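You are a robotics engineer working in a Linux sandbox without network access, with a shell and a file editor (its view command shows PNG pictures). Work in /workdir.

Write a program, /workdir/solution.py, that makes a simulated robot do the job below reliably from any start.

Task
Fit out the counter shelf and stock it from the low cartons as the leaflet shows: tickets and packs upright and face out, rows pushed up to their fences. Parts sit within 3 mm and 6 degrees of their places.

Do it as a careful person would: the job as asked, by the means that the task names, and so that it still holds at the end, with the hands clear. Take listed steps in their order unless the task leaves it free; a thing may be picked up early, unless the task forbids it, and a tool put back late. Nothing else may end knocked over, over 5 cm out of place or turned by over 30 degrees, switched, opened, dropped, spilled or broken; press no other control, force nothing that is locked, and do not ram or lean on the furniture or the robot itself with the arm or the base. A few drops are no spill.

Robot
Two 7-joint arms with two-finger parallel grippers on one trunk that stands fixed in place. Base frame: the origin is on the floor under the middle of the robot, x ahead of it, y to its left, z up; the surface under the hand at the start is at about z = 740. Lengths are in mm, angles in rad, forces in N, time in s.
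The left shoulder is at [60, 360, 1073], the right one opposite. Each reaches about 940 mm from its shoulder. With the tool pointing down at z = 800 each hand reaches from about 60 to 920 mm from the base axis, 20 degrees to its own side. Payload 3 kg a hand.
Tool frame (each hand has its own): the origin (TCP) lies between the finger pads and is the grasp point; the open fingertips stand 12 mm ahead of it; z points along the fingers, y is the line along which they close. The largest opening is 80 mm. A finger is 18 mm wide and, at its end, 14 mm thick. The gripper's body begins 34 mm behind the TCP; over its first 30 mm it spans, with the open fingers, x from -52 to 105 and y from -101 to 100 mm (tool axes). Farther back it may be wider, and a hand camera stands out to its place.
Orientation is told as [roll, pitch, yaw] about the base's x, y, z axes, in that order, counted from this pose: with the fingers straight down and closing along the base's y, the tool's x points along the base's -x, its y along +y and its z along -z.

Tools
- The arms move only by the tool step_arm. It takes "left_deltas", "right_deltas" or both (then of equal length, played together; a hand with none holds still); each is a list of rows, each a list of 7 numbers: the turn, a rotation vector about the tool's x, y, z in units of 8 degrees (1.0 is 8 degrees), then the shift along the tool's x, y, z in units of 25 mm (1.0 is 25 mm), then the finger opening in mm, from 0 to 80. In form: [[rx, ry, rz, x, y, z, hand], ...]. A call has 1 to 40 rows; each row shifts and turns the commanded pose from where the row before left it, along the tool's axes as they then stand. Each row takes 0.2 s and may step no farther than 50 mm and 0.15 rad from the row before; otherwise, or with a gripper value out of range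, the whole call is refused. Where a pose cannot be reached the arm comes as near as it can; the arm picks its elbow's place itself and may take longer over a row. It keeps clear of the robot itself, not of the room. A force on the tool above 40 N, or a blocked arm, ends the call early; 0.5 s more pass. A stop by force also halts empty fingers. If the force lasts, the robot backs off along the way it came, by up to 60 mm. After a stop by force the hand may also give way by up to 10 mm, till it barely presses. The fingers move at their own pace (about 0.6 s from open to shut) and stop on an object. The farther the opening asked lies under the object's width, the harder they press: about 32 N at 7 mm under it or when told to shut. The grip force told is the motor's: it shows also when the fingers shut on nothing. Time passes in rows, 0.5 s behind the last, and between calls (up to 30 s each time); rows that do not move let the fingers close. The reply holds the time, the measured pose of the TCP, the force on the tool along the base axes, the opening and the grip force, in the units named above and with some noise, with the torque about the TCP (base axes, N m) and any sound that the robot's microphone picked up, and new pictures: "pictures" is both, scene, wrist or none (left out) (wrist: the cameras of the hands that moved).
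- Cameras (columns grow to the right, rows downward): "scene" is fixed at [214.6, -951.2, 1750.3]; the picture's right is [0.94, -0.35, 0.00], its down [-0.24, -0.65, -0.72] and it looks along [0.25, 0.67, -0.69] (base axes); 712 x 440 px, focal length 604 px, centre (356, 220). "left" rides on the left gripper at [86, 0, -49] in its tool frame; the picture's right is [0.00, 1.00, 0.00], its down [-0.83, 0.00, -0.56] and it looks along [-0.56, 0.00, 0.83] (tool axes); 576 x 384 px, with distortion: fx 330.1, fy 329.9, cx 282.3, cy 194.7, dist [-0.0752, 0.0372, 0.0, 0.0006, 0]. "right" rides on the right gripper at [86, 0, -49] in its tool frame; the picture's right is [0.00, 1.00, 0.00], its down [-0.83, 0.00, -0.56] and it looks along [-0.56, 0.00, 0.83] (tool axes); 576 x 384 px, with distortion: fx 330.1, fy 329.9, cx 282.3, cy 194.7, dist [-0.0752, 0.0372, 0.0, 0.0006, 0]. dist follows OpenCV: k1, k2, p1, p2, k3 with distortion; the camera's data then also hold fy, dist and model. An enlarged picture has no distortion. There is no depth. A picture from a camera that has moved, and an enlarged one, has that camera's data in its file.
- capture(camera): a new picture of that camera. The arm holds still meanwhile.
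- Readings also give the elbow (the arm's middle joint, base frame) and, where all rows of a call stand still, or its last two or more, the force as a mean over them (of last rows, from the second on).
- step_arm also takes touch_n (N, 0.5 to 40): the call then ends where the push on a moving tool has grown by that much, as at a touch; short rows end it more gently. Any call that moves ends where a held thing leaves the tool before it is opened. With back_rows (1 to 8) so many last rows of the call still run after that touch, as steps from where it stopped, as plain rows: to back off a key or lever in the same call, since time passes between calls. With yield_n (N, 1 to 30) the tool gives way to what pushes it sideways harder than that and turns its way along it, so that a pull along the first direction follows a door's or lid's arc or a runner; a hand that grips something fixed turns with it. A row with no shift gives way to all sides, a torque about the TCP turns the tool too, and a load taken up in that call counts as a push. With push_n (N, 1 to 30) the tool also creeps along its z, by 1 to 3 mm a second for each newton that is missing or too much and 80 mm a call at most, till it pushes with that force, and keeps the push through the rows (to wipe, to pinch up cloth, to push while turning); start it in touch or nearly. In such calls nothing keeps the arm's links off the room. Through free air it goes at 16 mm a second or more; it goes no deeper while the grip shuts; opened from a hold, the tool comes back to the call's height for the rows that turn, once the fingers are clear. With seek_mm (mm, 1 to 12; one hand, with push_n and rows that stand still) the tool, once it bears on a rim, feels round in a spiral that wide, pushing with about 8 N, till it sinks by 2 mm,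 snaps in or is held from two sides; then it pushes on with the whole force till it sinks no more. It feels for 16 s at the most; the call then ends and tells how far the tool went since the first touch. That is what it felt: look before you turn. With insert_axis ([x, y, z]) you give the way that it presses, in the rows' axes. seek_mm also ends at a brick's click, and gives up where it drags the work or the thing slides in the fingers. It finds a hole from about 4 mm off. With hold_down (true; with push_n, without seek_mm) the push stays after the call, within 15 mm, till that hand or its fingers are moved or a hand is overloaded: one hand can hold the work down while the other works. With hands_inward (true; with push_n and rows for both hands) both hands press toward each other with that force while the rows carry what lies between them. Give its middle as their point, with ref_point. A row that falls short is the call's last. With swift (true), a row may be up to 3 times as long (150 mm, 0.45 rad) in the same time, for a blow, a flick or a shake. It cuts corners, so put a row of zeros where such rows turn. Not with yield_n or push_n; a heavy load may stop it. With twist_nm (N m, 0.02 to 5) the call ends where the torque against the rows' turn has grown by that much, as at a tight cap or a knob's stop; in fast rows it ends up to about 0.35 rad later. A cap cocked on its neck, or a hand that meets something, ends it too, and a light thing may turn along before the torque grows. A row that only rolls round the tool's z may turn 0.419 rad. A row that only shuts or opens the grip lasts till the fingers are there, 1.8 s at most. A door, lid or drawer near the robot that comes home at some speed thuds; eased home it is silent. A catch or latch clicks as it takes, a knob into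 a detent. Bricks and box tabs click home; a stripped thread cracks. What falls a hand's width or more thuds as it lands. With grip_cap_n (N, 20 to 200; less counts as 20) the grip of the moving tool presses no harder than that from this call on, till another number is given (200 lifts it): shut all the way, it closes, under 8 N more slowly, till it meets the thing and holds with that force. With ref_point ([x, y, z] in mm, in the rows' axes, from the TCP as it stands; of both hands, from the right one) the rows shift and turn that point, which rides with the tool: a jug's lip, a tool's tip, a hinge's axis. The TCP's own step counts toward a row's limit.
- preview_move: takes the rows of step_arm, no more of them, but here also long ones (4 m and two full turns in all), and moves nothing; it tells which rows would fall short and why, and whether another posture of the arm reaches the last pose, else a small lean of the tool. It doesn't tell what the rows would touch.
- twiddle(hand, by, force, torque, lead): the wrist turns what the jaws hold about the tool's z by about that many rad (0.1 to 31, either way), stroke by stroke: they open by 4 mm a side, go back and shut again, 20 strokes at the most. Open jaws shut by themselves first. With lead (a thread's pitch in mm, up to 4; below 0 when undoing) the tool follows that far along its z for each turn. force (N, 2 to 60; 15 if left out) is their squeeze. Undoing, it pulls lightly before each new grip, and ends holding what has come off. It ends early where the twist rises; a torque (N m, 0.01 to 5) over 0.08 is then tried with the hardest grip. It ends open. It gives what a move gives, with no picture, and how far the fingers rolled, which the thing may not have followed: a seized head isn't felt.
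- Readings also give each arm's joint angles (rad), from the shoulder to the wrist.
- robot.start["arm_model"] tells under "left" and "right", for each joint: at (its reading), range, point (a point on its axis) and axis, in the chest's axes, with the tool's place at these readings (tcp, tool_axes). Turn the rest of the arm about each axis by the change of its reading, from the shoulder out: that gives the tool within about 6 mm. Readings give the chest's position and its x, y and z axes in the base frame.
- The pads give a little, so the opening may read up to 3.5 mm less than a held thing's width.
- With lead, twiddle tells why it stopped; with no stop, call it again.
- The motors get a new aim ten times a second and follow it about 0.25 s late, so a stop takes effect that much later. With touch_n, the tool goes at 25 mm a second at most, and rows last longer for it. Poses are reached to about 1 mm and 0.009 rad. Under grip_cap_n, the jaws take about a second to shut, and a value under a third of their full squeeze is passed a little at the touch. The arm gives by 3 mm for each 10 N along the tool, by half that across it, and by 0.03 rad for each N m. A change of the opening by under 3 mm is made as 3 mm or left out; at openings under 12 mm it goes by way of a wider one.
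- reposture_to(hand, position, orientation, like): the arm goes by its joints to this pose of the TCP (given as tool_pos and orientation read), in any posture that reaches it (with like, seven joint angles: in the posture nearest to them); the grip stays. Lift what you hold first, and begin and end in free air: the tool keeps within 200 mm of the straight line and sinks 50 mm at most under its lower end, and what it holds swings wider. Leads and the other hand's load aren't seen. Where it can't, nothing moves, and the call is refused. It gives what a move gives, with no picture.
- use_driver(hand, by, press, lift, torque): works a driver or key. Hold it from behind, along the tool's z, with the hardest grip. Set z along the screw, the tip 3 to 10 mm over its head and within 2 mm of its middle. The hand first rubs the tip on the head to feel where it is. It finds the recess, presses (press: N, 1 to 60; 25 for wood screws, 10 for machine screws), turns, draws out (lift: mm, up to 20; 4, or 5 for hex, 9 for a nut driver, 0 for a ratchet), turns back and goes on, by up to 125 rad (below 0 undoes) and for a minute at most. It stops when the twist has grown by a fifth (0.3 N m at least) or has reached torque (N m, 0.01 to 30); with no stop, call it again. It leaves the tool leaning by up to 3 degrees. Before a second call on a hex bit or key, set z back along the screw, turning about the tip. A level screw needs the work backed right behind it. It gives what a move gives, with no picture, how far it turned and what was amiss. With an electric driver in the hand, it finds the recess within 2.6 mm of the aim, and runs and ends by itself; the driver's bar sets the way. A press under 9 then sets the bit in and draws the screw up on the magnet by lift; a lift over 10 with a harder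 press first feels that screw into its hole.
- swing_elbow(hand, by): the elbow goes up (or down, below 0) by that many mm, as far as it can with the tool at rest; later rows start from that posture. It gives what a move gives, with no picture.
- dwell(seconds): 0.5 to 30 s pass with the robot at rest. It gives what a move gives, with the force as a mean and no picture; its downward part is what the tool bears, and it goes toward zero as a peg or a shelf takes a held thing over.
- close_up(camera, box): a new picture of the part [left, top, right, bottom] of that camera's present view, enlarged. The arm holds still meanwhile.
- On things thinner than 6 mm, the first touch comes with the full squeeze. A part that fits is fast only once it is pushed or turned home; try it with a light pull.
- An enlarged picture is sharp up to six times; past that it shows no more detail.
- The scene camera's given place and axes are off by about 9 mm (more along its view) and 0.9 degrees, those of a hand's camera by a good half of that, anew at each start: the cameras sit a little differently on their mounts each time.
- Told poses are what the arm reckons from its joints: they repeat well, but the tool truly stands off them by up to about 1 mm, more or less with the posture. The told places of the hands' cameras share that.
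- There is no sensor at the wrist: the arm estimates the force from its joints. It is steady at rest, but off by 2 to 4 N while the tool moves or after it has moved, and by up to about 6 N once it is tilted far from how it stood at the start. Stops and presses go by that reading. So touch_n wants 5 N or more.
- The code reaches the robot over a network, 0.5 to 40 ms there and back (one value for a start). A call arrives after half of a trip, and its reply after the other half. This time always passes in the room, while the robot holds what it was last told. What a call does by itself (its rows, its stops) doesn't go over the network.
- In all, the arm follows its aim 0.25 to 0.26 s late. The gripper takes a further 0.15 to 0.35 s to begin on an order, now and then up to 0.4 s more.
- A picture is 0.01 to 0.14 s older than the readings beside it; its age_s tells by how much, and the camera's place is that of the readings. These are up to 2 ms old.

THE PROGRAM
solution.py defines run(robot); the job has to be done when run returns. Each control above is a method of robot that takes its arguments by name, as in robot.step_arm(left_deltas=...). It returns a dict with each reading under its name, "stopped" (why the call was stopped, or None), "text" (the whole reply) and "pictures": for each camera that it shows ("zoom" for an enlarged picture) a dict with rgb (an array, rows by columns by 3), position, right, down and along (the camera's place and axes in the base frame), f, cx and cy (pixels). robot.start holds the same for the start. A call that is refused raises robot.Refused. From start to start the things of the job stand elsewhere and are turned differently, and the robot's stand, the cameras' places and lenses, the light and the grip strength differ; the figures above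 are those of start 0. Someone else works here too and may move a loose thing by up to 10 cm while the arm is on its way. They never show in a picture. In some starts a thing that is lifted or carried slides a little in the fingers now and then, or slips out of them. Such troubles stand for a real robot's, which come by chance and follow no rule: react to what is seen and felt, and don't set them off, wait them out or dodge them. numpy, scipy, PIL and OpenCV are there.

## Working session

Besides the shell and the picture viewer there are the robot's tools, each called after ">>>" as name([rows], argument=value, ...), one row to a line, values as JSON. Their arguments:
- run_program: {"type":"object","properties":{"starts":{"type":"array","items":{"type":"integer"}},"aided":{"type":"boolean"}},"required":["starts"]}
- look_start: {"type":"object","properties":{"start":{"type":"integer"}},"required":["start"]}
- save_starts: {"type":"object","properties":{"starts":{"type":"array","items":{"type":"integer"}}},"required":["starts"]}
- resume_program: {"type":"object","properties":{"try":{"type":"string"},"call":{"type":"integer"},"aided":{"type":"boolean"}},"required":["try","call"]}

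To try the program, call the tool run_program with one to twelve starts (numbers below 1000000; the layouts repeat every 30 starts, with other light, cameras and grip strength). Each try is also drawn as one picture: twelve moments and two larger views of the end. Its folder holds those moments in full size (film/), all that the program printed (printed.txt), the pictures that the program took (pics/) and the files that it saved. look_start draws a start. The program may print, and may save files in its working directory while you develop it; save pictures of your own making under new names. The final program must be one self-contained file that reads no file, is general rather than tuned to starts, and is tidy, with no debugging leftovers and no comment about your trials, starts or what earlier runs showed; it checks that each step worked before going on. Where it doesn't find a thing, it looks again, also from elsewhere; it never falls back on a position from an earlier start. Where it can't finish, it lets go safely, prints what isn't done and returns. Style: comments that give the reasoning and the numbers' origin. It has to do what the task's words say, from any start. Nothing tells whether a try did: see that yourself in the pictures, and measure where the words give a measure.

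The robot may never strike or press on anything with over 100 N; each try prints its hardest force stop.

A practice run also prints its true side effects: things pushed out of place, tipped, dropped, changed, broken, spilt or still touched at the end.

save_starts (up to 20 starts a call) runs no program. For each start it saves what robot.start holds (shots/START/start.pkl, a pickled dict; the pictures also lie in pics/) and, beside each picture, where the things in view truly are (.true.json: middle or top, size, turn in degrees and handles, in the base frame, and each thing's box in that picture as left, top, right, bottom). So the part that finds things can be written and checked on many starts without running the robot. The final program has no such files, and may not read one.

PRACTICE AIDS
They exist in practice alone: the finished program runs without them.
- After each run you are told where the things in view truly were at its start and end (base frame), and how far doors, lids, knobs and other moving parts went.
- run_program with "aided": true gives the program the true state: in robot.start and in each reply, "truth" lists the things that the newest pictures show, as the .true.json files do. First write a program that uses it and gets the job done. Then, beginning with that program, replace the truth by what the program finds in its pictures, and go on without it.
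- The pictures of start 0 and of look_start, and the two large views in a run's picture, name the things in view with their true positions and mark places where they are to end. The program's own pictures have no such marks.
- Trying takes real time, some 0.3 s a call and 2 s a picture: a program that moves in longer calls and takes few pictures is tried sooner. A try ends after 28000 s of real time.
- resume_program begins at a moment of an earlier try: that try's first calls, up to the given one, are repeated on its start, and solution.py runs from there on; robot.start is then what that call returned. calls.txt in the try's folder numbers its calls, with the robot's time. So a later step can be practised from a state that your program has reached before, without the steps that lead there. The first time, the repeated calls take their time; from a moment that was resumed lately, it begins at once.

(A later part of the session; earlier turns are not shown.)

```bash
cd /workdir && cat src/60_job.py
```

```text
# ---------------------------------------------------------------- the job

FENCE_X = -2.1             # midway between the front rail and the deck
RACK_X = -122.0            # about where the rack's middle is, from the shelf
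ATTEMPTS, MOVES = 5, 10    # at most: tries of one step, and moves to stand one thing up

# A lavender pack is so tall that fingers cannot push it low enough: it would tip. So it is set
# down leaning back by this much, which makes room for the front finger, and rocks upright against
# the row as the fingers leave.
LEAN = np.radians(13)

# The leaflet's steps in their order: what goes where, in the shelf's frame.
STEPS = [*((DIVIDER, DECK_DEPTH / 2, y) for y in GROOVES),
         *((kind, FENCE_X, y) for kind, y in zip((LONG_FENCE, SHORT_FENCE, LONG_FENCE), LANES)),
         *((kind, HOLDER_X, y) for kind, y in zip(TICKETS, LANES)),
         *((kind, (i + 0.5) * kind.thickness, y)
           for kind, y, count in zip(PACKS, LANES, (3, 3, 4)) for i in range(count))]

# A thing that was seen to stand. Only the best sightings of a kind are sure; the others are
# kept in case one of those proves wrong.
Thing = namedtuple("Thing", "kind frame sure")


class Stray:
    """A thing that fell: where it last was, and how the moves to stand it up have gone."""

    def __init__(self, kind, frame):
        self.kind, self.frame = kind, frame
        self.moves = self.failures = 0


def seat_of(kind, x, y, side=1):
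    """A thing's place, in the shelf's frame. A divider may go in either way round."""
    return Frame.at(x, y, kind.height - SEAT_DEPTH * (not kind.is_pack), side * np.pi / 2 * (kind is DIVIDER))


def overlaps(kind, frame, other):
    """Whether the other frame lies so near a thing that it cannot be that of a second one."""
    return np.all(abs(frame.inverse()(other.origin)[:2]) < (kind.thickness / 2 + 12, kind.length / 2))


class Job:
    def __init__(self, robot):
        self.robot = robot
        self.arms = [Arm(robot, "left"), Arm(robot, "right")]
        self.shelf = Frame.at(500, 40, DECK_Z)
        self.active, self.parked = None, set()
        self.standing = []       # things that wait to be taken
        self.placed = {}         # seat: the kind there, and its frame in the shelf's
        self.strays = []         # things that fell and are not stood up yet
        self.homes = {}          # kind: where the last one was taken from

    # ---- sharing the room between the arms

    def use(self, arm):
        """Sends the other arm out of the way, to its own side and with its elbow up."""
        for other in self.arms:
            if other is not arm and other not in self.parked:
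                aside = hand(400, other.side * 620, 1050, -other.side * 0.8)
                try:
                    other.move(*other.way_to(aside, 950))
                except Trouble:      # it cannot rise straight up from where it is
                    other.move(aside)
                other.take_posture(ELBOW_UP)
                self.parked.add(other)
        self.parked.discard(arm)
        self.active = arm
        return arm

    def nearest(self, *places):
        return min(self.arms, key=lambda arm: max(map(arm.stretch, places)))

    def worker(self, place):
        """The nearer arm, unless the place is too close under its shoulder."""
        return min(self.arms, key=lambda arm: max(arm.stretch(place), REACH * (arm.stretch(place) < NEAR)))

    def choose_grip(self, kind, frame, goal):
        """The arm and grip for a thing. A plate is taken off its middle, so that the camera sees
        past its end; a pack only where the arm would not reach it or its goal otherwise."""
        if kind.is_pack:
            first = self.nearest(goal if self.between_cartons(frame) else frame)
            alongs = np.array([0, 0.25, -0.25]) * kind.length
        else:
            first, alongs = self.nearest(frame, goal), [max(0, kind.length / 2 - 60)]

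        def drawbacks(way):
            arm, grip = way
            return not arm.reaches(frame @ grip), arm is not first, not arm.reaches(goal @ grip)

        return min(((arm, grip_on(arm, kind, along)) for along in alongs for arm in self.arms),
                   key=drawbacks)

    # ---- finding things

    def between_cartons(self, frame):
        return abs(self.shelf.inverse()(frame.origin)[1]) < SHELF_HALF

    def on_shelf(self, frame):
        return self.between_cartons(frame) and self.shelf.inverse()(frame.origin)[0] > -40

    def missing(self, kind):
        return sum(other is kind and (x, y) not in self.placed for other, x, y in STEPS)

    def boxes(self):
        """Boxes round all loose things whose places are known."""
        return [*(kind.box(frame) for kind, frame, sure in self.standing if sure),
                *(kind.box(self.shelf @ seat) for kind, seat in self.placed.values())]

    def forget(self, kind, frame):
        """Drops all sightings within a thing's outline."""
        self.standing = [thing for thing in self.standing if not overlaps(kind, frame, thing.frame)]

    def survey(self, packs, shift):
        """Notes roughly where all packs or all plates stand, from high above the cartons or the rack."""
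        found = {kind: [] for kind in KINDS if kind.is_pack == packs and self.missing(kind)}
        for x, y in ((40, 370), (40, -350)) if packs else ((-135, 100), (-135, -80)):
            middle = self.shelf @ Frame([x + shift[0], y + shift[1], 0])
            arm = self.use(self.nearest(middle))
            picture = arm.look_down(middle.at_height(1150 if packs else 1100).origin,
                                    0 if packs else arm.side * np.pi / 2)
            for kind in found:
                if packs:
                    seen = sightings(picture, kind, middle.at_height(CARTON_Z + kind.height), (290, 130), 0.45, 4)
                    seen = [sighting for sighting in seen if genuine(picture, kind, *sighting)]
                else:
                    seen = sightings(picture, kind, middle.at_height(RACK_Z + kind.height), (110, 230), 0.15, 5)
                    seen = [sighting for sighting in seen if sighting[0] > 0.55 * seen[0][0]]
                found[kind] += [(score, frame) for score, frame in seen
                                if not (self.between_cartons if packs else self.on_shelf)(frame)]
        self.standing = [thing for thing in self.standing if thing.kind.is_pack and self.between_cartons(thing.frame)]
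        for kind, seen in found.items():
            frames = []
            for _, frame in sorted(seen, key=lambda sighting: -sighting[0]):
                if not any(overlaps(kind, other, frame) for other in frames):
                    frames.append(frame)
            count = self.missing(kind) - sum(stray.kind is kind for stray in self.strays)
            self.standing += [Thing(kind, frame, rank < count) for rank, frame in enumerate(frames)]
        surveyed(self)

    def pick(self, kind, frame, goal):
        """Measures the thing that was seen here and takes it; returns the arm, or None if it is gone."""
        arm = None
        while frame:
            chosen, grip = self.choose_grip(kind, frame, goal)
            if chosen is arm:
                self.forget(kind, frame)
                self.homes[kind] = frame
                take(arm, kind, frame, grip)
                return arm
            arm = self.use(chosen)
            frame = inspect(arm, kind, frame)
        return None

    def fetch(self, kind, spot):
        """Finds a thing of this kind and takes it; returns the arm that holds it."""
        goal, gone = self.shelf @ spot, []

        def order(thing):
            # The front of a lane is the easiest to reach, so it gets the packs from farthest away.
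            if kind.is_pack:
                return not thing.sure, not self.on_shelf(thing.frame), -self.nearest(thing.frame).stretch(goal)
            return not thing.sure, abs(thing.frame.origin[1] - goal.origin[1]) * (self.missing(kind) > 1)

        if self.missing(kind) <= sum(stray.kind is kind for stray in self.strays):
            raise Trouble("it has fallen and could not be stood up")
        for shift in (None, (0, 0), (-70, 70), (70, -70)):
            if shift:
                self.survey(kind.is_pack, shift)
            for thing in sorted((thing for thing in self.standing if thing.kind is kind), key=order):
                self.standing.remove(thing)
                arm = self.pick(kind, thing.frame, goal)
                if arm:
                    return arm
                gone.append(thing.frame)
        if not gone:
            raise Trouble("it was not found")
        self.homes[kind] = gone[0]
        raise Astray("it no longer stands where it was", kind, gone[0])

    # ---- things that fell

    def search(self, kind, last):
        """The frame of a stray thing, looked for where it last was and then all round there."""
        for shift in ((0, 0), (150, 0), (0, 170), (0, -170), (-150, 0)):
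            near = last.shifted([*shift, 0])
            for _ in range(2):
                frame = locate(self.use(self.worker(near)), kind, near, self.boxes())
                if not frame:
                    break
                middle = frame([0, 0, -kind.height / 2])
                if np.linalg.norm((middle - near.origin)[:2]) < 70:
                    return frame
                near = Frame(middle, last.axes)
        return None

    def set_aside(self, thing):
        """Moves a pack out of its carton onto the rack, which is empty by now."""
        self.standing.remove(thing)
        arm = self.pick(thing.kind, thing.frame, thing.frame)
        if arm:
            spots = [arm.shelf @ Frame.at(RACK_X, arm.side * y, thing.kind.height - SEAT_DEPTH, arm.side * np.pi / 2)
                     for y in range(150, -151, -60)]
            stand(arm, min(spots, key=lambda spot: (depth_in(spot([[0, 0, -40]]), self.boxes()),
                                                    not arm.reaches(spot @ arm.load.grip))), 0)
            self.standing.append(Thing(thing.kind, min(spots, key=lambda spot: np.linalg.norm(spot.origin - arm.pose.origin)), True))

    def right_pack(self, kind, frame, tries):
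        """One move toward standing a pack up."""
        arm, middle = self.active, frame @ Frame([0, 0, -kind.height / 2])
        if abs(lean_of(frame)) < 0.9 and tries < 3:
            return tip_up(arm, kind, frame)
        # Rolling it up takes the whole carton: the pack's foot has to lie in the middle of it.
        guess = Frame.at(*middle.origin[:2], BENCH_Z + CARTON.height, np.pi / 2)
        picture = arm.look_down(middle.at_height(1150).origin)
        score, carton = sightings(picture, CARTON, guess, (60, 150), 0.45)[0]
        log('CARTON', score, carton.origin, np.degrees(carton.yaw))
        others = [thing for thing in self.standing
                  if thing.sure and np.all(abs(carton.inverse()(thing.frame.origin)[:2]) < (80, 170))]
        for thing in others:
            self.set_aside(thing)
        way = carton.axes[:, 1] * np.sign(carton.axes[:, 1] @ frame.axes[:, 2])
        shift = (carton.origin + (kind.height / 2 + 8) * way - middle.origin) * [1, 1, 0]
        if others:
            return
        if score > 0.15 and np.linalg.norm(shift) > 12:
            press(arm, kind, middle.origin + kind.thickness / 2 * UP, heading(frame))
            turn = Frame.at(yaw=wrap(carton.yaw + np.pi / 2 - heading(frame), np.pi))
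            drag(arm, Frame(arm.pose.origin + shift, turn.axes @ arm.pose.axes))
        else:
            roll_up(arm, kind, frame)
            self.use(None)

    def rack(self, kind):
        """The rack's middle line, known from where a plate of this kind stood in it."""
        home = self.homes[kind]
        slot = 0 if kind in TICKETS else 1 if kind in FENCES else 2.5
        return Frame.at(*home.origin[:2], RACK_Z, wrap(home.yaw, np.pi)) @ Frame([(1.5 - slot) * SLOT_PITCH, 0, 0])

    def obstacles(self, kind):
        """The boxes that fingers must keep out of. Those of the rack and the deck end a little
        under their tops, since fingertips may come down as far as that."""
        return [*self.boxes(), *fittings(self.shelf), (self.rack(kind), (RACK_HALF, 500, RAILS_Z - RACK_Z - 2.5)),
                (self.shelf @ Frame([60, 0, -20]), (94, SHELF_HALF, 5.5)),
                (self.shelf @ Frame([DECK_DEPTH / 2, 0, -20]), (DECK_DEPTH / 2, SHELF_HALF, 17.5)),
                (self.shelf @ Frame([DECK_DEPTH + 3, 0, 0]), (5, SHELF_HALF, WALL_HEIGHT + 2))]

    def pass_back(self, kind, frame):
        """Takes a lying plate by its edges, if there is room, and passes it to the other hand."""
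        for spare in (5, 1, -2):
            way = edge_grip(sorted(self.arms, key=lambda arm: arm.stretch(frame)), kind, frame, self.obstacles(kind), spare)
            if way:
                arm, grip = way
                take_flat(self.use(arm), kind, frame, grip)
                self.parked.clear()
                hand_over(arm, self.arms[arm is self.arms[0]], self.homes[kind])
                return True
        return False

    def drag_free(self, kind, frame):
        """Drags a lying plate to the nearest place on the rack where there is room to take it, and
        turns it in line with the rack on the way."""
        middle, boxes, rack = frame([0, 0, -kind.height / 2]), self.obstacles(kind), self.rack(kind)
        turn = wrap(rack.yaw - heading(frame), np.pi)
        outline = [[0, y, z] for y in np.linspace(-0.47, 0.47, 20) * kind.length for z in (-5, 5 - kind.height)]

        def lying(shift, share=1):
            return Frame.at(*(middle + share * shift)[:2], RAILS_Z + kind.thickness / 2, heading(frame) + share * turn,
                            np.sign(lean_of(frame)) * np.pi / 2) @ Frame([0, 0, kind.height / 2])

        def will_do(shift, spare):
            x, y, _ = self.shelf.inverse()(middle + shift)
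            way = np.vstack([lying(shift, share)(outline) for share in np.linspace(0, 1, 20)])
            return (abs(x - RACK_X) < 48 and abs(y) < SHELF_HALF and not depth_in(way, self.boxes())
                    and edge_grip(self.arms, kind, lying(shift), boxes, spare))

        shifts = sorted(grid(np.r_[-200:-40:20, -40:61:5], [-60, -20, 0, 20, 60]).reshape(-1, 3), key=np.linalg.norm)
        shift = next((shift for spare in (5, 1) for shift in shifts[3:] if will_do(shift, spare)), None)
        if shift is None or middle[2] < RACK_Z:
            return False
        arm = self.active
        press(arm, kind, middle, heading(frame))
        drag(arm, Frame(arm.pose.origin + shift, Frame.at(yaw=turn).axes @ arm.pose.axes))
        return True

    def right_plate(self, kind, frame, failures):
        """One move toward standing a plate in the rack again. After a failure another is tried first."""
        arm, steepness = self.active, abs(wrap(lean_of(frame), np.pi))

        def swing(*thing):
            return steepness < 1.45 and pull_up(arm, *thing, self.homes[kind], self.obstacles(kind))

        if steepness < 0.9:
            moves = [swing, lambda *thing: shove(arm, *thing, self.boxes())]
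        elif steepness < 1.15:
            moves = [swing, self.drag_free]
        else:
            moves = [self.pass_back, self.drag_free, swing]
        if not any(move(kind, facing(kind, frame)) for move in np.roll(moves, -failures)):
            raise Trouble("there is no room to take it")
        for arm in self.arms:
            if arm.load:
                put_back(self.use(arm))
                return self.homes[kind]
        return frame

    def stands_again(self, kind, frame):
        """Whether a thing stands upright about here; if so it is noted for taking."""
        arm = self.use(self.worker(frame))
        guess = Frame.at(*frame.origin, heading(frame))
        frame = inspect(arm, kind, guess, (10, 25))
        if not frame or abs(guess.inverse()(frame.origin)[0]) > 5 + kind.thickness / 4:
            return False
        if kind.is_pack:
            floors = np.array([CARTON_Z, RAILS_Z, DECK_Z] if self.between_cartons(frame) else [CARTON_Z])
            frame = frame.at_height(min(floors + kind.height, key=lambda z: abs(z - 2 - frame.origin[2])))
        else:
            frame = frame.shifted(gauge(arm, kind, frame)[1] * UP)
        self.forget(kind, frame)
        self.standing.insert(0, Thing(kind, frame, True))
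        return True

    def neighbour(self, kind, frame):
        """The gap between a thing's top and the nearest thing that stands beside it, and that thing."""
        beside = [(abs(thing.frame.inverse()(frame.origin)), thing) for thing in self.standing
                  if thing.sure and thing.frame is not frame]
        return min(((x - (kind.thickness + thing.kind.thickness) / 2, thing) for (x, y, _), thing in beside
                    if y < (kind.length + thing.kind.length) / 2), key=lambda pair: pair[0], default=(np.inf, None))

    def propped(self, kind, frame):
        """A thing that leans on its neighbour is half hidden, and may seem to stand upright. A plate
        cannot do that there; a pack can, but is then about 4 mm lower than it is over its edge."""
        gap, other = self.neighbour(kind, frame)
        if abs(lean_of(frame)) > 0.3 or gap > 8:
            return frame
        if not kind.is_pack:
            lean = -0.5 * np.sign(frame.inverse()(self.homes[kind].origin)[0])
            return Frame.at(*frame.origin[:2], RACK_Z + kind.height * np.cos(lean), heading(frame), lean)
        side = np.sign(frame.inverse()(other.frame.origin)[0])
        high = press(self.active, kind, frame([-6 * side, 0, 2]), heading(frame))
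        log('PROPPED', high - CARTON_Z - kind.height)
        return Frame.at(*frame.origin, heading(frame), 0.38 * side * (high > CARTON_Z + kind.height + 1))

    def make_room(self, thing):
        """Makes room for a finger beside a pack: a taller neighbour is set aside, and from a
        shorter one the pack is drawn away by the end that stands out."""
        kind, frame, _ = thing
        gap, other = self.neighbour(kind, frame)
        log('GAP', gap, other and other.kind.name)
        if gap < 23 and other.kind is LAVENDER:
            self.set_aside(other)
        elif gap < 23:
            x, y, _ = frame.inverse()(other.frame.origin)
            shift = -np.sign(x) * (28 - gap) * frame.axes[:, 0]
            self.standing[self.standing.index(thing)] = Thing(kind, frame.shifted(shift), True)
            slide(self.use(self.worker(frame)), kind, frame, y - np.copysign(other.kind.length / 2 + 8, y), shift)

    def recover(self, stray):
        """Stands a stray thing up, so that it can be taken as before."""
        kind = stray.kind
        while stray.moves < MOVES:
            stray.moves += 1
            slots = [self.homes[kind], *(self.shelf @ seat_of(*step) for step in STEPS if step[0] is kind)]
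            if not kind.is_pack and any(overlaps(kind, slot, stray.frame) and self.stands_again(kind, slot) for slot in slots):
                return self.strays.remove(stray)
            frame = self.search(kind, stray.frame)
            if not frame:
                stray.moves += MOVES // 2
                raise Trouble("it is lost")
            frame = self.propped(kind, frame)
            stray.frame = frame @ Frame([0, 0, -kind.height / 2])
            if abs(lean_of(frame)) < 0.17 and self.stands_again(kind, frame):
                self.strays.remove(stray)
                return kind.is_pack and self.make_room(self.standing[0])
            if kind.is_pack:
                self.right_pack(kind, frame, stray.moves)
            else:
                stray.frame = self.right_plate(kind, frame, stray.failures) @ Frame([0, 0, -kind.height / 2])
            stray.failures = 0

    # ---- dividers, fences and tickets

    def fit(self, kind, x, y):
        if (x, y) not in self.placed:
            arm = self.fetch(kind, seat_of(kind, x, y, 0))
            seat = seat_of(kind, x, y, arm.side)
            if kind in TICKETS:
                # Tickets stand near the bench's edge; they leave it before they are lifted high.
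                inward = max(0, RACK_X - self.shelf.inverse()(arm.pose.origin)[0])
                arm.move(arm.pose.shifted(SAG * UP), arm.pose.shifted([inward, 0, SAG]), pace=CARRY_PACE)
            # A divider ends at the back wall, so it comes down past the wall a little in front of it.
            hover = seat.shifted([-6.0 if kind is DIVIDER else 0, 0, SEAT_DEPTH + SAG])
            carry(arm, arm.shelf @ hover)
            if arm.feel(arm.shelf @ hover @ arm.load.grip, touch_n=8):
                raise Trouble("something is in the way of its slot")
            boxes = [other.box(arm.shelf @ place) for other, place in [*self.placed.values(), (kind, hover)]]
            place = shelf_in(arm.look(), boxes) @ seat
            held(arm, kind, 'carried')
            if not slot_in(arm, place, 2):
                raise Trouble("it did not go into its slot")
            let_go(arm)
            self.placed[x, y] = kind, seat
        self.straighten(*self.placed[x, y])

    def straighten(self, kind, seat):
        """A slot has play, and a plate that is let go may tip over to one side of it."""
        arm = self.use(self.worker(self.shelf @ seat))
        place = arm.shelf @ seat
        for attempt in range(8):
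            lean, high = gauge(arm, kind, place)
            if abs(high) > 4 or abs(lean) > 8:
                raise Astray("it does not sit in its slot", kind, place)
            if abs(lean) < 2.7 + 0.1 * attempt:
                return
            nudge(arm, kind, place, lean)
        raise Trouble("it leans in its slot")

    # ---- packs

    def check_row(self, arm, kind, seats):
        """Checks that packs stand at these seats; returns how far back from its seat the last is."""
        offsets = []
        for i, seat in enumerate(reversed(seats)):
            place = arm.shelf @ seat
            if i % 2 == 0:       # a picture is sure to show two of them
                picture = arm.look_down(place.origin + VIEW_HEIGHT * UP)
            score, seen = sightings(picture, kind, place, (kind.thickness / 3, 8), 0.08)[0]
            off = place.inverse() @ seen
            log('row', arm.robot.n, round(score, 2), off.origin, round(np.degrees(off.yaw), 1))
            if score < 0.22 or abs(off.yaw) > 0.2:
                raise Astray("it does not stand in its row", kind, place)
            offsets.append(off.origin[0])
        lane(arm, kind)
        return offsets[0]

    def push(self, kind, seat, gap):
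        """Pushes a pack up to its seat from behind, with the fingers spread and as low as the
        gripper's body allows. The hand leans back a little, so that only the tips touch."""
        back, y = seat.origin[0] + kind.thickness / 2, seat.origin[1]
        arm = self.use(self.nearest(self.shelf @ seat))
        low, behind = kind.height - 43, back + gap + 4
        lean = 0.06 if arm.excess(arm.shelf @ hand(behind + 11, y, 100, 0, 0.14)) else 0.14

        def tips(x, z):
            return arm.shelf @ hand(x, y, z, 0, lean) @ Frame([-9, 0, -TIP])

        arm.opening = 0.4 * kind.length
        way = [tips(behind, low)]
        if behind > DECK_DEPTH - 24:
            # Too near the back wall for the fingers: they make room while they go down.
            behind = max(behind - 2, DECK_DEPTH - 23)
            way = [tips(behind, kind.height - 16), tips(DECK_DEPTH - 26, min(kind.height - 22, WALL_HEIGHT + 3)),
                   tips(DECK_DEPTH - 28, low)]
        arm.move(*arm.way_to(tips(behind, kind.height + 20)))
        if arm.feel(*way, touch_n=8) and arm.pose.origin[2] > way[-1].origin[2] + 6:
            raise Trouble("the fingers did not get behind the row")
        arm.feel(tips(back + 0.3, low), pace=3, touch_n=8)
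        log('pushed', arm.pose.origin - tips(back, low).origin)
        arm.move(arm.pose.shifted([3, 0, 2]), arm.pose.shifted([6, 0, 58]), pace=12)

    def stock(self, kind, x, y):
        seat = Frame([x, y, kind.height])
        row = sorted(key for key, (other, _) in self.placed.items() if other is kind and key[0] < x)
        if (x, y) not in self.placed:
            slack = self.placed[row[-1]][1].origin[0] - row[-1][0] if row else 0
            spot = seat.shifted([slack + FINGER_GAP if row else 0, 0, 0])
            leant = seat.shifted([0.3 * len(row), 0, 0]) @ leaning(kind, LEAN)
            leans = kind is LAVENDER and bool(row)
            arm = self.fetch(kind, leant.shifted([slack + 3, 0, 0]) if leans else spot)
            if not arm.reaches(self.shelf @ spot @ arm.load.grip) and kind is not LAVENDER:
                # Too far for this arm: the other takes over from the right lane, which is still empty.
                relay = arm.shelf @ Frame([kind.thickness / 2 + 8, LANES[2], kind.height])
                stand(arm, relay, 0)
                self.standing.append(Thing(kind, relay, True))
                arm = self.fetch(kind, spot)
            if leans and not arm.excess(arm.shelf @ leant.shifted([slack + 3, 0, 0]) @ arm.load.grip):
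                stand(arm, arm.shelf @ leant, 3, slack)
                self.close_up(kind, [*row, (x, y)])
            else:
                stand(arm, arm.shelf @ spot.shifted([0 if row else 0.5, 0, 0]), 3 if row else 5)
                self.placed[x, y] = kind, spot
        row.append((x, y))
        for _ in range(3):
            arm = self.use(self.active or self.nearest(self.shelf @ seat))
            gap = self.placed[x, y][1].origin[0] - x + self.check_row(arm, kind, [self.placed[key][1] for key in row])
            if gap < 2 or (kind is LAVENDER and len(row) < 4):
                return
            self.push(kind, seat, gap)
            self.close_up(kind, row)
        raise Trouble("its row is not pushed up to the fence")

    def close_up(self, kind, row):
        self.placed.update({key: (kind, Frame([*key, kind.height])) for key in row})

    # ---- carrying on after trouble

    def free_hands(self):
        """Puts back what a hand holds, and lifts both hands clear."""
        for arm in sorted(self.arms, key=lambda arm: bool(arm.load)):
            if arm.load:
                kind, home = arm.load.kind, arm.load.home
                put_back(self.use(arm))
                raise Astray("it was put back", kind, home)
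            if arm not in self.parked:
                arm.opening = max(arm.opening, arm.width + 4 * (arm.opening == 0))
                arm.feel(arm.within_reach(arm.pose.at_height(max(arm.pose.origin[2], CLEAR_Z))), pace=12)

    def attempt(self, action, stray=None):
        """Runs the action; returns what went wrong, or None. After trouble the hands are freed,
        and a thing that went astray is noted, unless it is the stray one that was being seen to."""
        problem = None
        for act in (action, *[self.free_hands] * 3):
            try:
                act()
                break
            except Astray as astray:
                log('ASTRAY', astray); print('\n', self.robot.n, astray.kind.name, astray, end=';')
                problem = problem or astray
                if not stray or stray.kind is not astray.kind:
                    stray = Stray(astray.kind, astray.frame)
                    self.strays.append(stray)
                stray.frame = astray.frame
                self.placed = {key: (kind, seat) for key, (kind, seat) in self.placed.items()
                               if np.linalg.norm(self.shelf(seat.origin) - astray.frame.origin) > 8}
            except (Trouble, self.robot.Refused) as trouble:
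                log('TROUBLE', trouble); 'stood up' in str(trouble) or print('', self.robot.n, trouble, end=';')
                problem = problem or trouble
        return problem

    def do(self, kind, x, y):
        """One step of the leaflet, tried again after trouble; returns what went wrong, or None.
        A stray thing that cannot be stood up now gets another try when its neighbours are gone."""
        for _ in range(ATTEMPTS):
            log('=====', kind.name, x, y)
            for stray in [stray for stray in self.strays if stray.kind is kind]:
                stray.failures += bool(self.attempt(lambda: self.recover(stray), stray))
            problem = self.attempt(lambda: (self.stock if kind.is_pack else self.fit)(kind, x, y))
            if not problem:
                break
        return problem

    def begin(self):
        for arm in self.arms:
            calibrate(self.use(arm))
            self.shelf = arm.shelf

    def run(self):
        problem = self.attempt(self.begin) and self.attempt(self.begin)
        if problem:
            print(f"Nothing is done: {problem}.")
        else:
            short = set()        # a row cannot go on behind a missing pack
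            for kind, x, y in STEPS:
                problem = "a pack in front of it is missing" if kind in short else self.do(kind, x, y)
                if problem:
                    print(f"Not done: the {kind.name} at ({x:.0f}, {y:.0f}) on the shelf: {problem}.")
                    short |= {kind} & set(PACKS)
        self.attempt(lambda: self.use(None))


def run(robot):
    Job(robot).run()
```

```bash
cd /workdir && cat src/20_shelf.py src/30_things.py
```

```text
# ---------------------------------------------------------------- the shelf
# Its frame: the origin is the middle of the deck's front edge, x runs to the back wall and y
# to the left. The sizes are those of the shelf itself, triangulated from hand camera pictures.

BENCH_Z = 740.0
DECK_Z = 768.0
DECK_DEPTH, SHELF_HALF = 150.0, 213.0
GROOVES, GROOVE_HALF = (204.0, 56.0, -56.0, -204.0), 2.6
LANES = (130.0, 0.0, -130.0)
RAIL = (-8.2, -4.3)                       # the pale front rail; the fences go in just behind it
HOLDER_X, HOLDER_Z = -27.3, -3.0          # middle of a ticket holder's mouth
HOLDER_OUTER, HOLDER_INNER = (5.15, 43.85), (2.1, 40.8)
WALL_HEIGHT = 58.0
DECK_TINT = (0.97, 1.0, 1.09)             # its grey, as a camera without a colour cast sees it
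PLAN_MM = 2.0                             # size of a pixel in views from above


def shelf_edges():
    """Points along the shelf's sharp top edges, the way from bright to dark at each, and
    whether the wall under that edge is pale, so that it can be mistaken for the top."""
    points, normals, pale = [], [], []

    def rectangle(x0, x1, y0, y1, z, is_pale, sign=1, sides=4):
        for a, b, normal in [((x0, y0), (x0, y1), (-1, 0)), ((x1, y0), (x1, y1), (1, 0)),
                             ((x0, y0), (x1, y0), (0, -1)), ((x0, y1), (x1, y1), (0, 1))][:sides]:
            if a[0] == b[0] == DECK_DEPTH:      # in the back wall's shade
                continue
            count = max(1, int(np.hypot(*np.subtract(a, b)) / 4))
            for point in np.linspace(a, b, count + 2)[1:-1]:
                points.append([*point, z])
                normals.append([sign * normal[0], sign * normal[1], 0])
                pale.append(is_pale)

    for left, right, lane in zip(GROOVES, GROOVES[1:], LANES):
        span = (right + GROOVE_HALF, left - GROOVE_HALF)
        rectangle(0, DECK_DEPTH, *span, 0, False)
        rectangle(*RAIL, *span, 0, True, sides=2)
        for (dx, dy), sign in ((HOLDER_OUTER, 1), (HOLDER_INNER, -1)):
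            rectangle(HOLDER_X - dx, HOLDER_X + dx, lane - dy, lane + dy, HOLDER_Z, True, sign)
    return np.array(points), np.array(normals, float), np.array(pale)


EDGE_POINTS, EDGE_NORMALS, EDGE_PALE = shelf_edges()


def fittings(shelf):
    """Boxes round the front rail and the ticket holders."""
    return [(shelf @ Frame([np.mean(RAIL), 0, -6]), (3, SHELF_HALF, 7)),
            *((shelf @ Frame([HOLDER_X, y, HOLDER_Z - 5]), np.add([*HOLDER_OUTER, 5], 1)) for y in LANES)]


def shelf_shade(x, y):
    """The bare shelf's rough brightness from above."""
    shade = np.where((x > -34) & (x < DECK_DEPTH + 6) & (abs(y) < SHELF_HALF), 0.25, 0.5)
    shade[(x > RAIL[1]) & (x < DECK_DEPTH + 6) & (abs(y) < GROOVES[0] + GROOVE_HALF)] = 0.05
    for left, right in zip(GROOVES, GROOVES[1:]):
        shade[(x > 0) & (x < DECK_DEPTH) & (y > right + GROOVE_HALF) & (y < left - GROOVE_HALF)] = 0.33
    shade[(x > RAIL[0]) & (x < RAIL[1]) & (abs(y) < SHELF_HALF)] = 0.75
    for lane in LANES:
        for (dx, dy), value in ((HOLDER_OUTER, 0.75), (HOLDER_INNER, 0.15)):
            shade[(abs(x - HOLDER_X) < dx) & (abs(y - lane) < dy)] = value
    return shade.astype(np.float32)


def grid(xs, ys, z=0.0):
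    x, y = np.meshgrid(xs, ys, indexing="ij")
    return np.stack([x, y, np.full(x.shape, z)], -1)


def band_pass(image):
    return cv2.GaussianBlur(image, (0, 0), 0.8) - cv2.GaussianBlur(image, (0, 0), 3)


def match_shelf(picture, guess, reach, yaws, scales):
    """Slides the shelf's pattern over the picture, laid flat at the deck's height round the
    guess. The scale is searched too, because the camera may sit off along its view.
    Returns the correlation, points of the shelf and the pixels where they are seen."""
    xs = np.arange(-90 - reach, 210 + reach, PLAN_MM)
    ys = np.arange(-260 - reach, 260 + reach, PLAN_MM)
    plan, seen = picture.sample(picture.grey, guess(grid(xs, ys)))
    seen = cv2.erode(seen.astype(np.float32), np.ones((9, 9)))
    plan = np.tanh(band_pass(plan) / 12) * seen
    fine = grid(np.arange(-90.5, 209, 1.0), np.arange(-260.5, 259, 1.0))
    best = (-1.0,)
    for yaw in yaws:
        for scale in scales:
            local = Frame.at(yaw=-yaw)(fine) / scale
            pattern = band_pass(cv2.resize(shelf_shade(local[..., 0], local[..., 1]), None,
                                           fx=1 / PLAN_MM, fy=1 / PLAN_MM,
                                           interpolation=cv2.INTER_AREA))
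            pattern /= np.linalg.norm(pattern)
            _, score, _, (j, i) = cv2.minMaxLoc(cv2.matchTemplate(plan, pattern, cv2.TM_CCORR))
            if score > best[0]:
                best = (score, i, j, yaw, scale, pattern)
    score, i, j, yaw, scale, pattern = best
    window = np.s_[i:i + pattern.shape[0], j:j + pattern.shape[1]]
    score /= np.linalg.norm(plan[window]) * np.linalg.norm(pattern * seen[window]) + 1e-9
    found = guess @ Frame.at(i * PLAN_MM - reach, j * PLAN_MM - reach, 0, yaw)
    points = grid(np.linspace(-30, 140, 6), np.linspace(-200, 200, 11)).reshape(-1, 3)
    pixels = picture.project(found(points * scale))
    keep = picture.inside(pixels)
    return score, points[keep], pixels[keep]


def edge_profiles(picture, image, points, along, outward, reach):
    """The image's slope across modelled edges, reach pixels to either side. Returns the edges'
    pixels, their outward normals in the picture, the offsets and the slopes at them."""
    pixels = picture.project(points)
    tangent = unit(picture.project(points + 0.5 * along) - pixels)
    normal = tangent[:, ::-1] * [-1, 1]
    normal *= np.sign(np.sum((picture.project(points + 0.5 * outward) - pixels) * normal, 1))[:, None]
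    offsets = np.arange(-reach - 3, reach + 3.01, 0.25)
    where = (pixels[:, None, None] + normal[:, None, None] * offsets[:, None, None]
             + tangent[:, None, None] * np.array([-1.0, 0, 1])[:, None])
    profile = map_coordinates(image, [where[..., 1], where[..., 0]], order=1, mode="nearest")
    slope = 4 * gaussian_filter1d(profile.mean(2), 3, axis=1, order=1)
    within = abs(offsets) <= reach
    return pixels, normal, offsets[within], slope[:, within]


def peaks(offsets, values):
    """Each row's highest value and its place between the samples; 0 if it lies at an end."""
    rows, top = np.arange(len(values)), values.argmax(1)
    k = np.clip(top, 1, len(offsets) - 2)
    a, b, c = values[rows, k - 1], values[rows, k], values[rows, k + 1]
    between = np.clip(0.5 * (a - c) / np.minimum(a - 2 * b + c, -1e-9), -1, 1)
    return offsets[k] + between * (offsets[1] - offsets[0]), np.where(top == k, b, 0)


def trace_shelf(picture, shelf, reach, boxes=()):
    """Finds the shelf's edges near where they are expected: (points, pixels, normals)."""
    points, outward = shelf(EDGE_POINTS), EDGE_NORMALS @ shelf.axes.T
    pixels, normal, offsets, slope = edge_profiles(
        picture, picture.grey, points, np.cross(outward, UP), outward, reach)
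    offset, strength = peaks(offsets, -slope)
    # A pale wall that shows only a few pixels wide would blur into the top and shift its edge.
    facing = np.sum((picture.eye - points) * outward, 1) > 0
    wall = abs(np.sum((picture.project(points - 8 * UP) - pixels) * normal, 1))
    good = (picture.inside(pixels, 6) & (strength > 3) & ~(EDGE_PALE & facing & (wall < 5))
            & ~hidden(picture.eye, points, [*picture.fingers(), *boxes]))
    return EDGE_POINTS[good], (pixels + normal * offset[:, None])[good], normal[good]


def tempered(misses, scale):
    """Residuals whose squares give Cauchy's loss, so that false edges count for little."""
    return np.sign(misses) * np.sqrt(np.log1p((misses / scale) ** 2))


MOUNT_SPREAD = np.array([4, 4, 9, 0.008, 0.008, 0.008])   # the stated play of a camera's mount


def fit_mount(arm, misses):
    """Fits the arm's camera mount and its shelf frame so that misses(mount, shelf, bleed)
    vanish. Bleed is how many pixels bright faces spread into dark ones."""
    def residuals(x):
        return np.concatenate([misses(x[:6], Frame.at(*x[6:10]), x[10]), x[:6] / MOUNT_SPREAD,
                               [(x[8] - DECK_Z) / 0.5, (x[10] - 0.2) / 0.2]])

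    start = [*arm.mount, *arm.shelf.origin, arm.shelf.yaw, 0.2]
    x = least_squares(residuals, start, x_scale=[*MOUNT_SPREAD, 4, 4, 4, 0.01, 1]).x
    arm.mount, arm.shelf, arm.bleed = x[:6], Frame.at(*x[6:10]), x[10]


def fit_matches(arm, matches):
    fit_mount(arm, lambda mount, shelf, _: np.concatenate(
        [(picture.project(shelf(points), mount) - pixels).ravel() / 6
         for picture, points, pixels in matches]))


def fit_edges(arm, pictures):
    """Refines mount and shelf on the edges; returns the worst picture's median miss (pixels)."""
    for reach in (5, 3, 2):
        traces = [(picture, *trace_shelf(picture, arm.shelf, reach)) for picture in pictures]

        def misses(mount, shelf, bleed):
            return [np.sum((picture.project(shelf(points), mount) - pixels) * normals, 1) + bleed
                    for picture, points, pixels, normals in traces]

        fit_mount(arm, lambda *x: 0.4 * tempered(np.concatenate(misses(*x)), 0.2 * reach))
    return max(np.median(abs(miss)) if len(miss) > 40 else np.inf
               for miss in misses(arm.mount, arm.shelf, arm.bleed))


def shelf_in(picture, boxes):
    """The shelf's frame as one close picture shows it. This takes out what the arm's reckoning
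    is off by in its present posture."""
    arm, shelf = picture.arm, picture.arm.shelf
    spread = np.array([0.8, 0.8, 0.5, 0.002])
    pivot = Frame(picture.tool.origin)

    def moved(x):
        return pivot @ Frame.at(*x) @ pivot.inverse() @ arm.shelf

    for reach in (5, 2):
        points, pixels, normals = trace_shelf(picture, shelf, reach, boxes)

        def residuals(x):
            miss = np.sum((picture.project(moved(x)(points)) - pixels) * normals, 1) + arm.bleed
            return np.concatenate([0.6 * tempered(miss, 0.25 * reach), x / spread])

        shelf = moved(least_squares(residuals, np.zeros(4), x_scale=spread).x)
    return shelf


def calibrate(arm):
    """Finds the bare shelf, and from views of it at several turns of the wrist finds how the
    hand's camera sits: an error of the mount turns with the hand, the shelf does not."""
    side = arm.side
    for x, y in ((430, 200), (520, 120), (340, 260)):
        arm.move(hand(x, 40 + side * y, 1130, pitch=0.2))
        picture = arm.look()
        arm.shelf = Frame.at(x + 100, 40, DECK_Z)
        score, *match = match_shelf(picture, arm.shelf, 260, np.radians(np.arange(-12, 13, 1.5)),
                                    np.arange(0.955, 1.05, 0.015))
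        if score > 0.35:
            break
    else:
        raise Trouble("the shelf was not found")
    matches = [(picture, *match)]
    fit_matches(arm, matches)
    for view in (hand(0, side * 150, 910, side * 1.1), hand(50, side * 100, 900),
                 hand(-10, side * 110, 910, pitch=0.45), hand(10, side * 60, 880, -side * 1.57)):
        arm.move(arm.shelf.at_height(0) @ view)
        picture = arm.look()
        score, *match = match_shelf(picture, arm.shelf, 30, np.radians([-1.5, -0.75, 0, 0.75, 1.5]),
                                    np.arange(0.955, 1.05, 0.015))
        if score > 0.25:
            matches.append((picture, *match))
            fit_matches(arm, matches)
    if len(matches) < 4 or fit_edges(arm, [match[0] for match in matches]) > 0.6:
        raise Trouble(f"the {arm.name} camera could not be calibrated on the shelf")
    deck, seen = picture.sample(picture.rgb, arm.shelf(grid(np.arange(10, 140, 5), np.arange(-200, 200, 5))))
    arm.cast = np.median(deck[seen], 0) / np.median(deck[seen][:, 1]) / DECK_TINT


# ---------------------------------------------------------------- the loose things
# A thing's frame: the origin is the middle of its top and y runs along it. Its face is toward
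# -x, so that it faces out when it is turned like the shelf.

RACK_Z, CARTON_Z = 746.0, 744.0           # the floors that the things stand on at first
RAILS_Z, RACK_HALF = 756.0, 57.0          # the top of the rack, and half its width
SLOT_PITCH = 31.0                         # of its four slots: tickets, fences, two of dividers
PACK_ROUNDING = 7.0                       # radius of a pack's long edges
PATTERN_MM = 0.5
HALF_TURN = Frame.at(yaw=np.pi)


def bar(half_length, half_width, y=0.0, point=0.0):
    """The outline of a bar along y, with ends that are pointed by so much."""
    half = np.array([[-half_width, half_length], [0, half_length + point], [half_width, half_length]])
    return np.vstack([half, -half]) + [0, y]


def oval(half_length, half_width, y):
    turn = np.linspace(0, 2 * np.pi, 24, endpoint=False)
    return np.transpose([half_width * np.cos(turn), y + half_length * np.sin(turn)])


class Kind:
    """A kind of thing: its size, and the patches (colour, outline) that it shows from above."""

    def __init__(self, name, length, thickness, height, *patches, lettered=False):
        self.name, self.length, self.thickness, self.height = name, length, thickness, height
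        self.is_pack, self.lettered = thickness > 10, lettered
        self.end = patches[0][1][:, 1].max()
        self.colours = [colour for colour, _ in patches]
        self.blur = 1.6 if self.is_pack else 1.0
        half = np.ceil(np.array([thickness, length]) / 2 + 6)
        self.grid = grid(*(np.arange(-h, h + 0.1, PATTERN_MM) for h in half))
        self.kernels = np.dstack([self.kernel(outline + half) for _, outline in patches]) / len(patches)

    def box(self, frame, margin=2.0):
        """The box (frame of its middle, half sizes) round a thing of this kind."""
        return (frame @ Frame([0, 0, -self.height / 2]),
                np.array([self.thickness, self.length, self.height]) / 2 + margin)

    def kernel(self, outline):
        """Weights that answer 1 to a patch of this outline and 0 to an even ground. The ends count
        as much as the long sides, since they alone tell where a thin plate is along its slot."""
        fine = np.zeros(np.multiply(self.grid.shape[:2], 5), np.float32)
        cv2.fillPoly(fine, [np.int32(np.round(outline[:, ::-1] * 5 / PATTERN_MM + 2))], 1.0)
        mask = cv2.resize(fine, None, fx=0.2, fy=0.2, interpolation=cv2.INTER_AREA)
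        bends = [gaussian_filter(mask, self.blur / PATTERN_MM, order) for order in ((2, 0), (0, 2))]
        return sum(bend / np.sum(bend * mask) for bend in bends) / 2


# The colours and outlines are as a hand camera sees them from 155 mm straight above. Rounded
# things look a little smaller from there than they are.
WHITE = (225, 225, 230)
DIVIDER = Kind("divider", 149, 4, 56, ((76, 88, 165), bar(69.3, 2)))
LONG_FENCE = Kind("long fence", 142, 3, 43, (WHITE, bar(71, 1.5)))
SHORT_FENCE = Kind("short fence", 106, 3, 43, (WHITE, bar(53, 1.5)))
BLUE_TICKET = Kind("blue ticket", 80, 3, 51, ((84, 113, 180), bar(40, 1.5)))
YELLOW_TICKET = Kind("yellow ticket", 80, 3, 51, ((238, 214, 108), bar(40, 1.5)))
PURPLE_TICKET = Kind("purple ticket", 80, 3, 51, ((128, 103, 172), bar(40, 1.5)))
TRAVEL = Kind("travel pack", 130, 36, 64, ((37, 47, 147), bar(40, 14.5, point=18)),
              ((175, 192, 225), oval(9, 6, 29.2)))
POCKET = Kind("pocket pack", 100, 34, 66, ((39, 42, 106), bar(27, 14, point=15)),
              ((212, 195, 95), oval(7.5, 6.5, 24.3)), ((228, 228, 220), oval(8, 7, 0)),
              ((165, 190, 230), oval(7.5, 6.5, -23.8)))
LAVENDER = Kind("lavender pack", 136, 30, 86, ((150, 120, 215), bar(45, 12, point=13)),
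                ((220, 210, 240), bar(19.3, 2.8, -19.8)), lettered=True)
PACKS = (TRAVEL, POCKET, LAVENDER)
FENCES = (LONG_FENCE, SHORT_FENCE)
TICKETS = (BLUE_TICKET, YELLOW_TICKET, PURPLE_TICKET)
KINDS = (DIVIDER, *FENCES, *TICKETS, *PACKS)
CARTON = Kind("carton", 320, 160, 32, ((170, 125, 75), bar(160, 80)))


def likeness(rgb, colour):
    """From 0 to 1. Hue counts for more than brightness, which changes with the light. An
    overexposed camera pales a colour, so that look of it counts too."""
    misses = []
    for shade in (np.float32(colour), np.minimum(1.6 * np.float32(colour), 255)):
        off = np.log(rgb + 8) - np.log(shade + 8)
        hue = np.sum((off - off.mean(-1, keepdims=True)) ** 2, -1)
        brighter = np.log(rgb + 8).mean(-1) - np.log(np.float32(colour) + 8).mean()
        misses.append(hue / 0.3 ** 2 + (np.minimum(brighter, 0) / 0.9) ** 2
                      + (np.maximum(brighter, 0) / 1.6) ** 2)
    return 1 / (1 + np.where(rgb.max(-1) > 245, np.minimum(*misses), misses[0])) ** 2


def lettering(picture, frame):
    """How much the brightness varies along the right half of a top. Letters make it vary; a
    streak of glare, which is just as white, does not."""
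    band = picture.sample(picture.grey, frame(grid(np.arange(-2, 2.1), np.arange(-38, -2, 0.5))))[0]
    return np.mean(abs(gaussian_filter1d(band.mean(0), 1, order=1)))


def whole_plate(picture, kind, frame):
    """Whether the colour runs all along a plate's top, which tells it from a shorter plate, and
    stops at both sides, which tells it from the edge of a lying one. A short fence must also show
    both its ends, or it is part of a long one."""
    xs, ys = np.array([-7, 0, 7]), kind.end * np.linspace(-0.9, 0.9, 24)
    left, middle, right = likeness(picture.sample(picture.rgb, frame(grid(xs, ys)))[0], kind.colours[0])
    ys = kind.end * np.array([1, 1, -1, -1]) + [-2, 2, 2, -2]
    shades = np.log(picture.sample(picture.rgb, frame(grid([-0.5, 0, 0.5], ys)))[0].mean(0) + 8)
    return (np.sort(middle)[2] > 0.11 * np.median(middle)
            and max(np.median(left), np.median(right)) < 0.75 * np.median(middle)
            and (kind is not SHORT_FENCE or np.linalg.norm(shades[::2] - shades[1::2], axis=1).min() > 0.13))


def sightings(picture, kind, guess, reach, turn, count=1):
    """The best matches (score, frame) of a kind's top in a picture taken from above, within
    reach (along x and y) and turn of the guess, and at its height."""
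    maps = np.dstack([likeness(picture.rgb, colour) for colour in kind.colours])
    mm = kind.blur
    half = int(kind.length / 2 / mm) + 8
    xs, ys = (mm * np.arange(-int(r / mm) - half, int(r / mm) + half + 1) for r in reach)
    plan = picture.sample(maps, guess(grid(xs, ys)))[0]
    yaws = np.linspace(-turn, turn, 2 * int(turn * kind.length / (4 * mm)) + 3)
    if kind.is_pack:
        yaws = np.concatenate([yaws, yaws + np.pi])
    square = grid(*[mm * np.arange(-half, half + 1)] * 2)
    scores = []
    for yaw in yaws:
        where = np.float32((Frame.at(yaw=-yaw)(square) - kind.grid[0, 0]) / PATTERN_MM)
        turned = cv2.remap(kind.kernels, where[..., 1], where[..., 0], cv2.INTER_LINEAR)
        scores.append(cv2.matchTemplate(plan, turned, cv2.TM_CCORR))
    best, which = np.max(scores, 0), np.argmax(scores, 0)

    def refined(start):
        def placed(x):
            return start @ Frame.at(x[0], x[1], 0, x[2] / 50)

        fit = minimize(lambda x: -np.vdot(picture.sample(maps, placed(x)(kind.grid))[0], kind.kernels),
                       np.zeros(3), method="Nelder-Mead",
                       options=dict(initial_simplex=0.7 * np.eye(4, 3), xatol=0.03, fatol=1))
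        return -fit.fun, placed(fit.x)

    found = []
    for _ in range(count):
        i, j = np.unravel_index(best.argmax(), best.shape)
        score, frame = refined(guess @ Frame.at(xs[i + half], ys[j + half], 0, yaws[which[i, j]]))
        if kind.lettered and lettering(picture, frame @ HALF_TURN) > lettering(picture, frame):
            score, frame = refined(frame @ HALF_TURN)
        found.append((score, frame))
        di, dj = int((kind.thickness / 2 + 14) / mm), int(0.6 * kind.length / mm)
        best[max(i - di, 0):i + di, max(j - dj, 0):j + dj] = -1
    return sorted(found, key=lambda sighting: -sighting[0])


def genuine(picture, kind, score, frame):
    """Whether a sighting is of this kind, and not of one that looks somewhat like it."""
    if not kind.is_pack:
        return score > 0.24 and whole_plate(picture, kind, frame)
    return score > 0.18 and all(
        score > sightings(picture, other, frame.shifted(UP * (other.height - kind.height)),
                          (12, 16), 0.1)[0][0]
        for other in PACKS if other is not kind)
```

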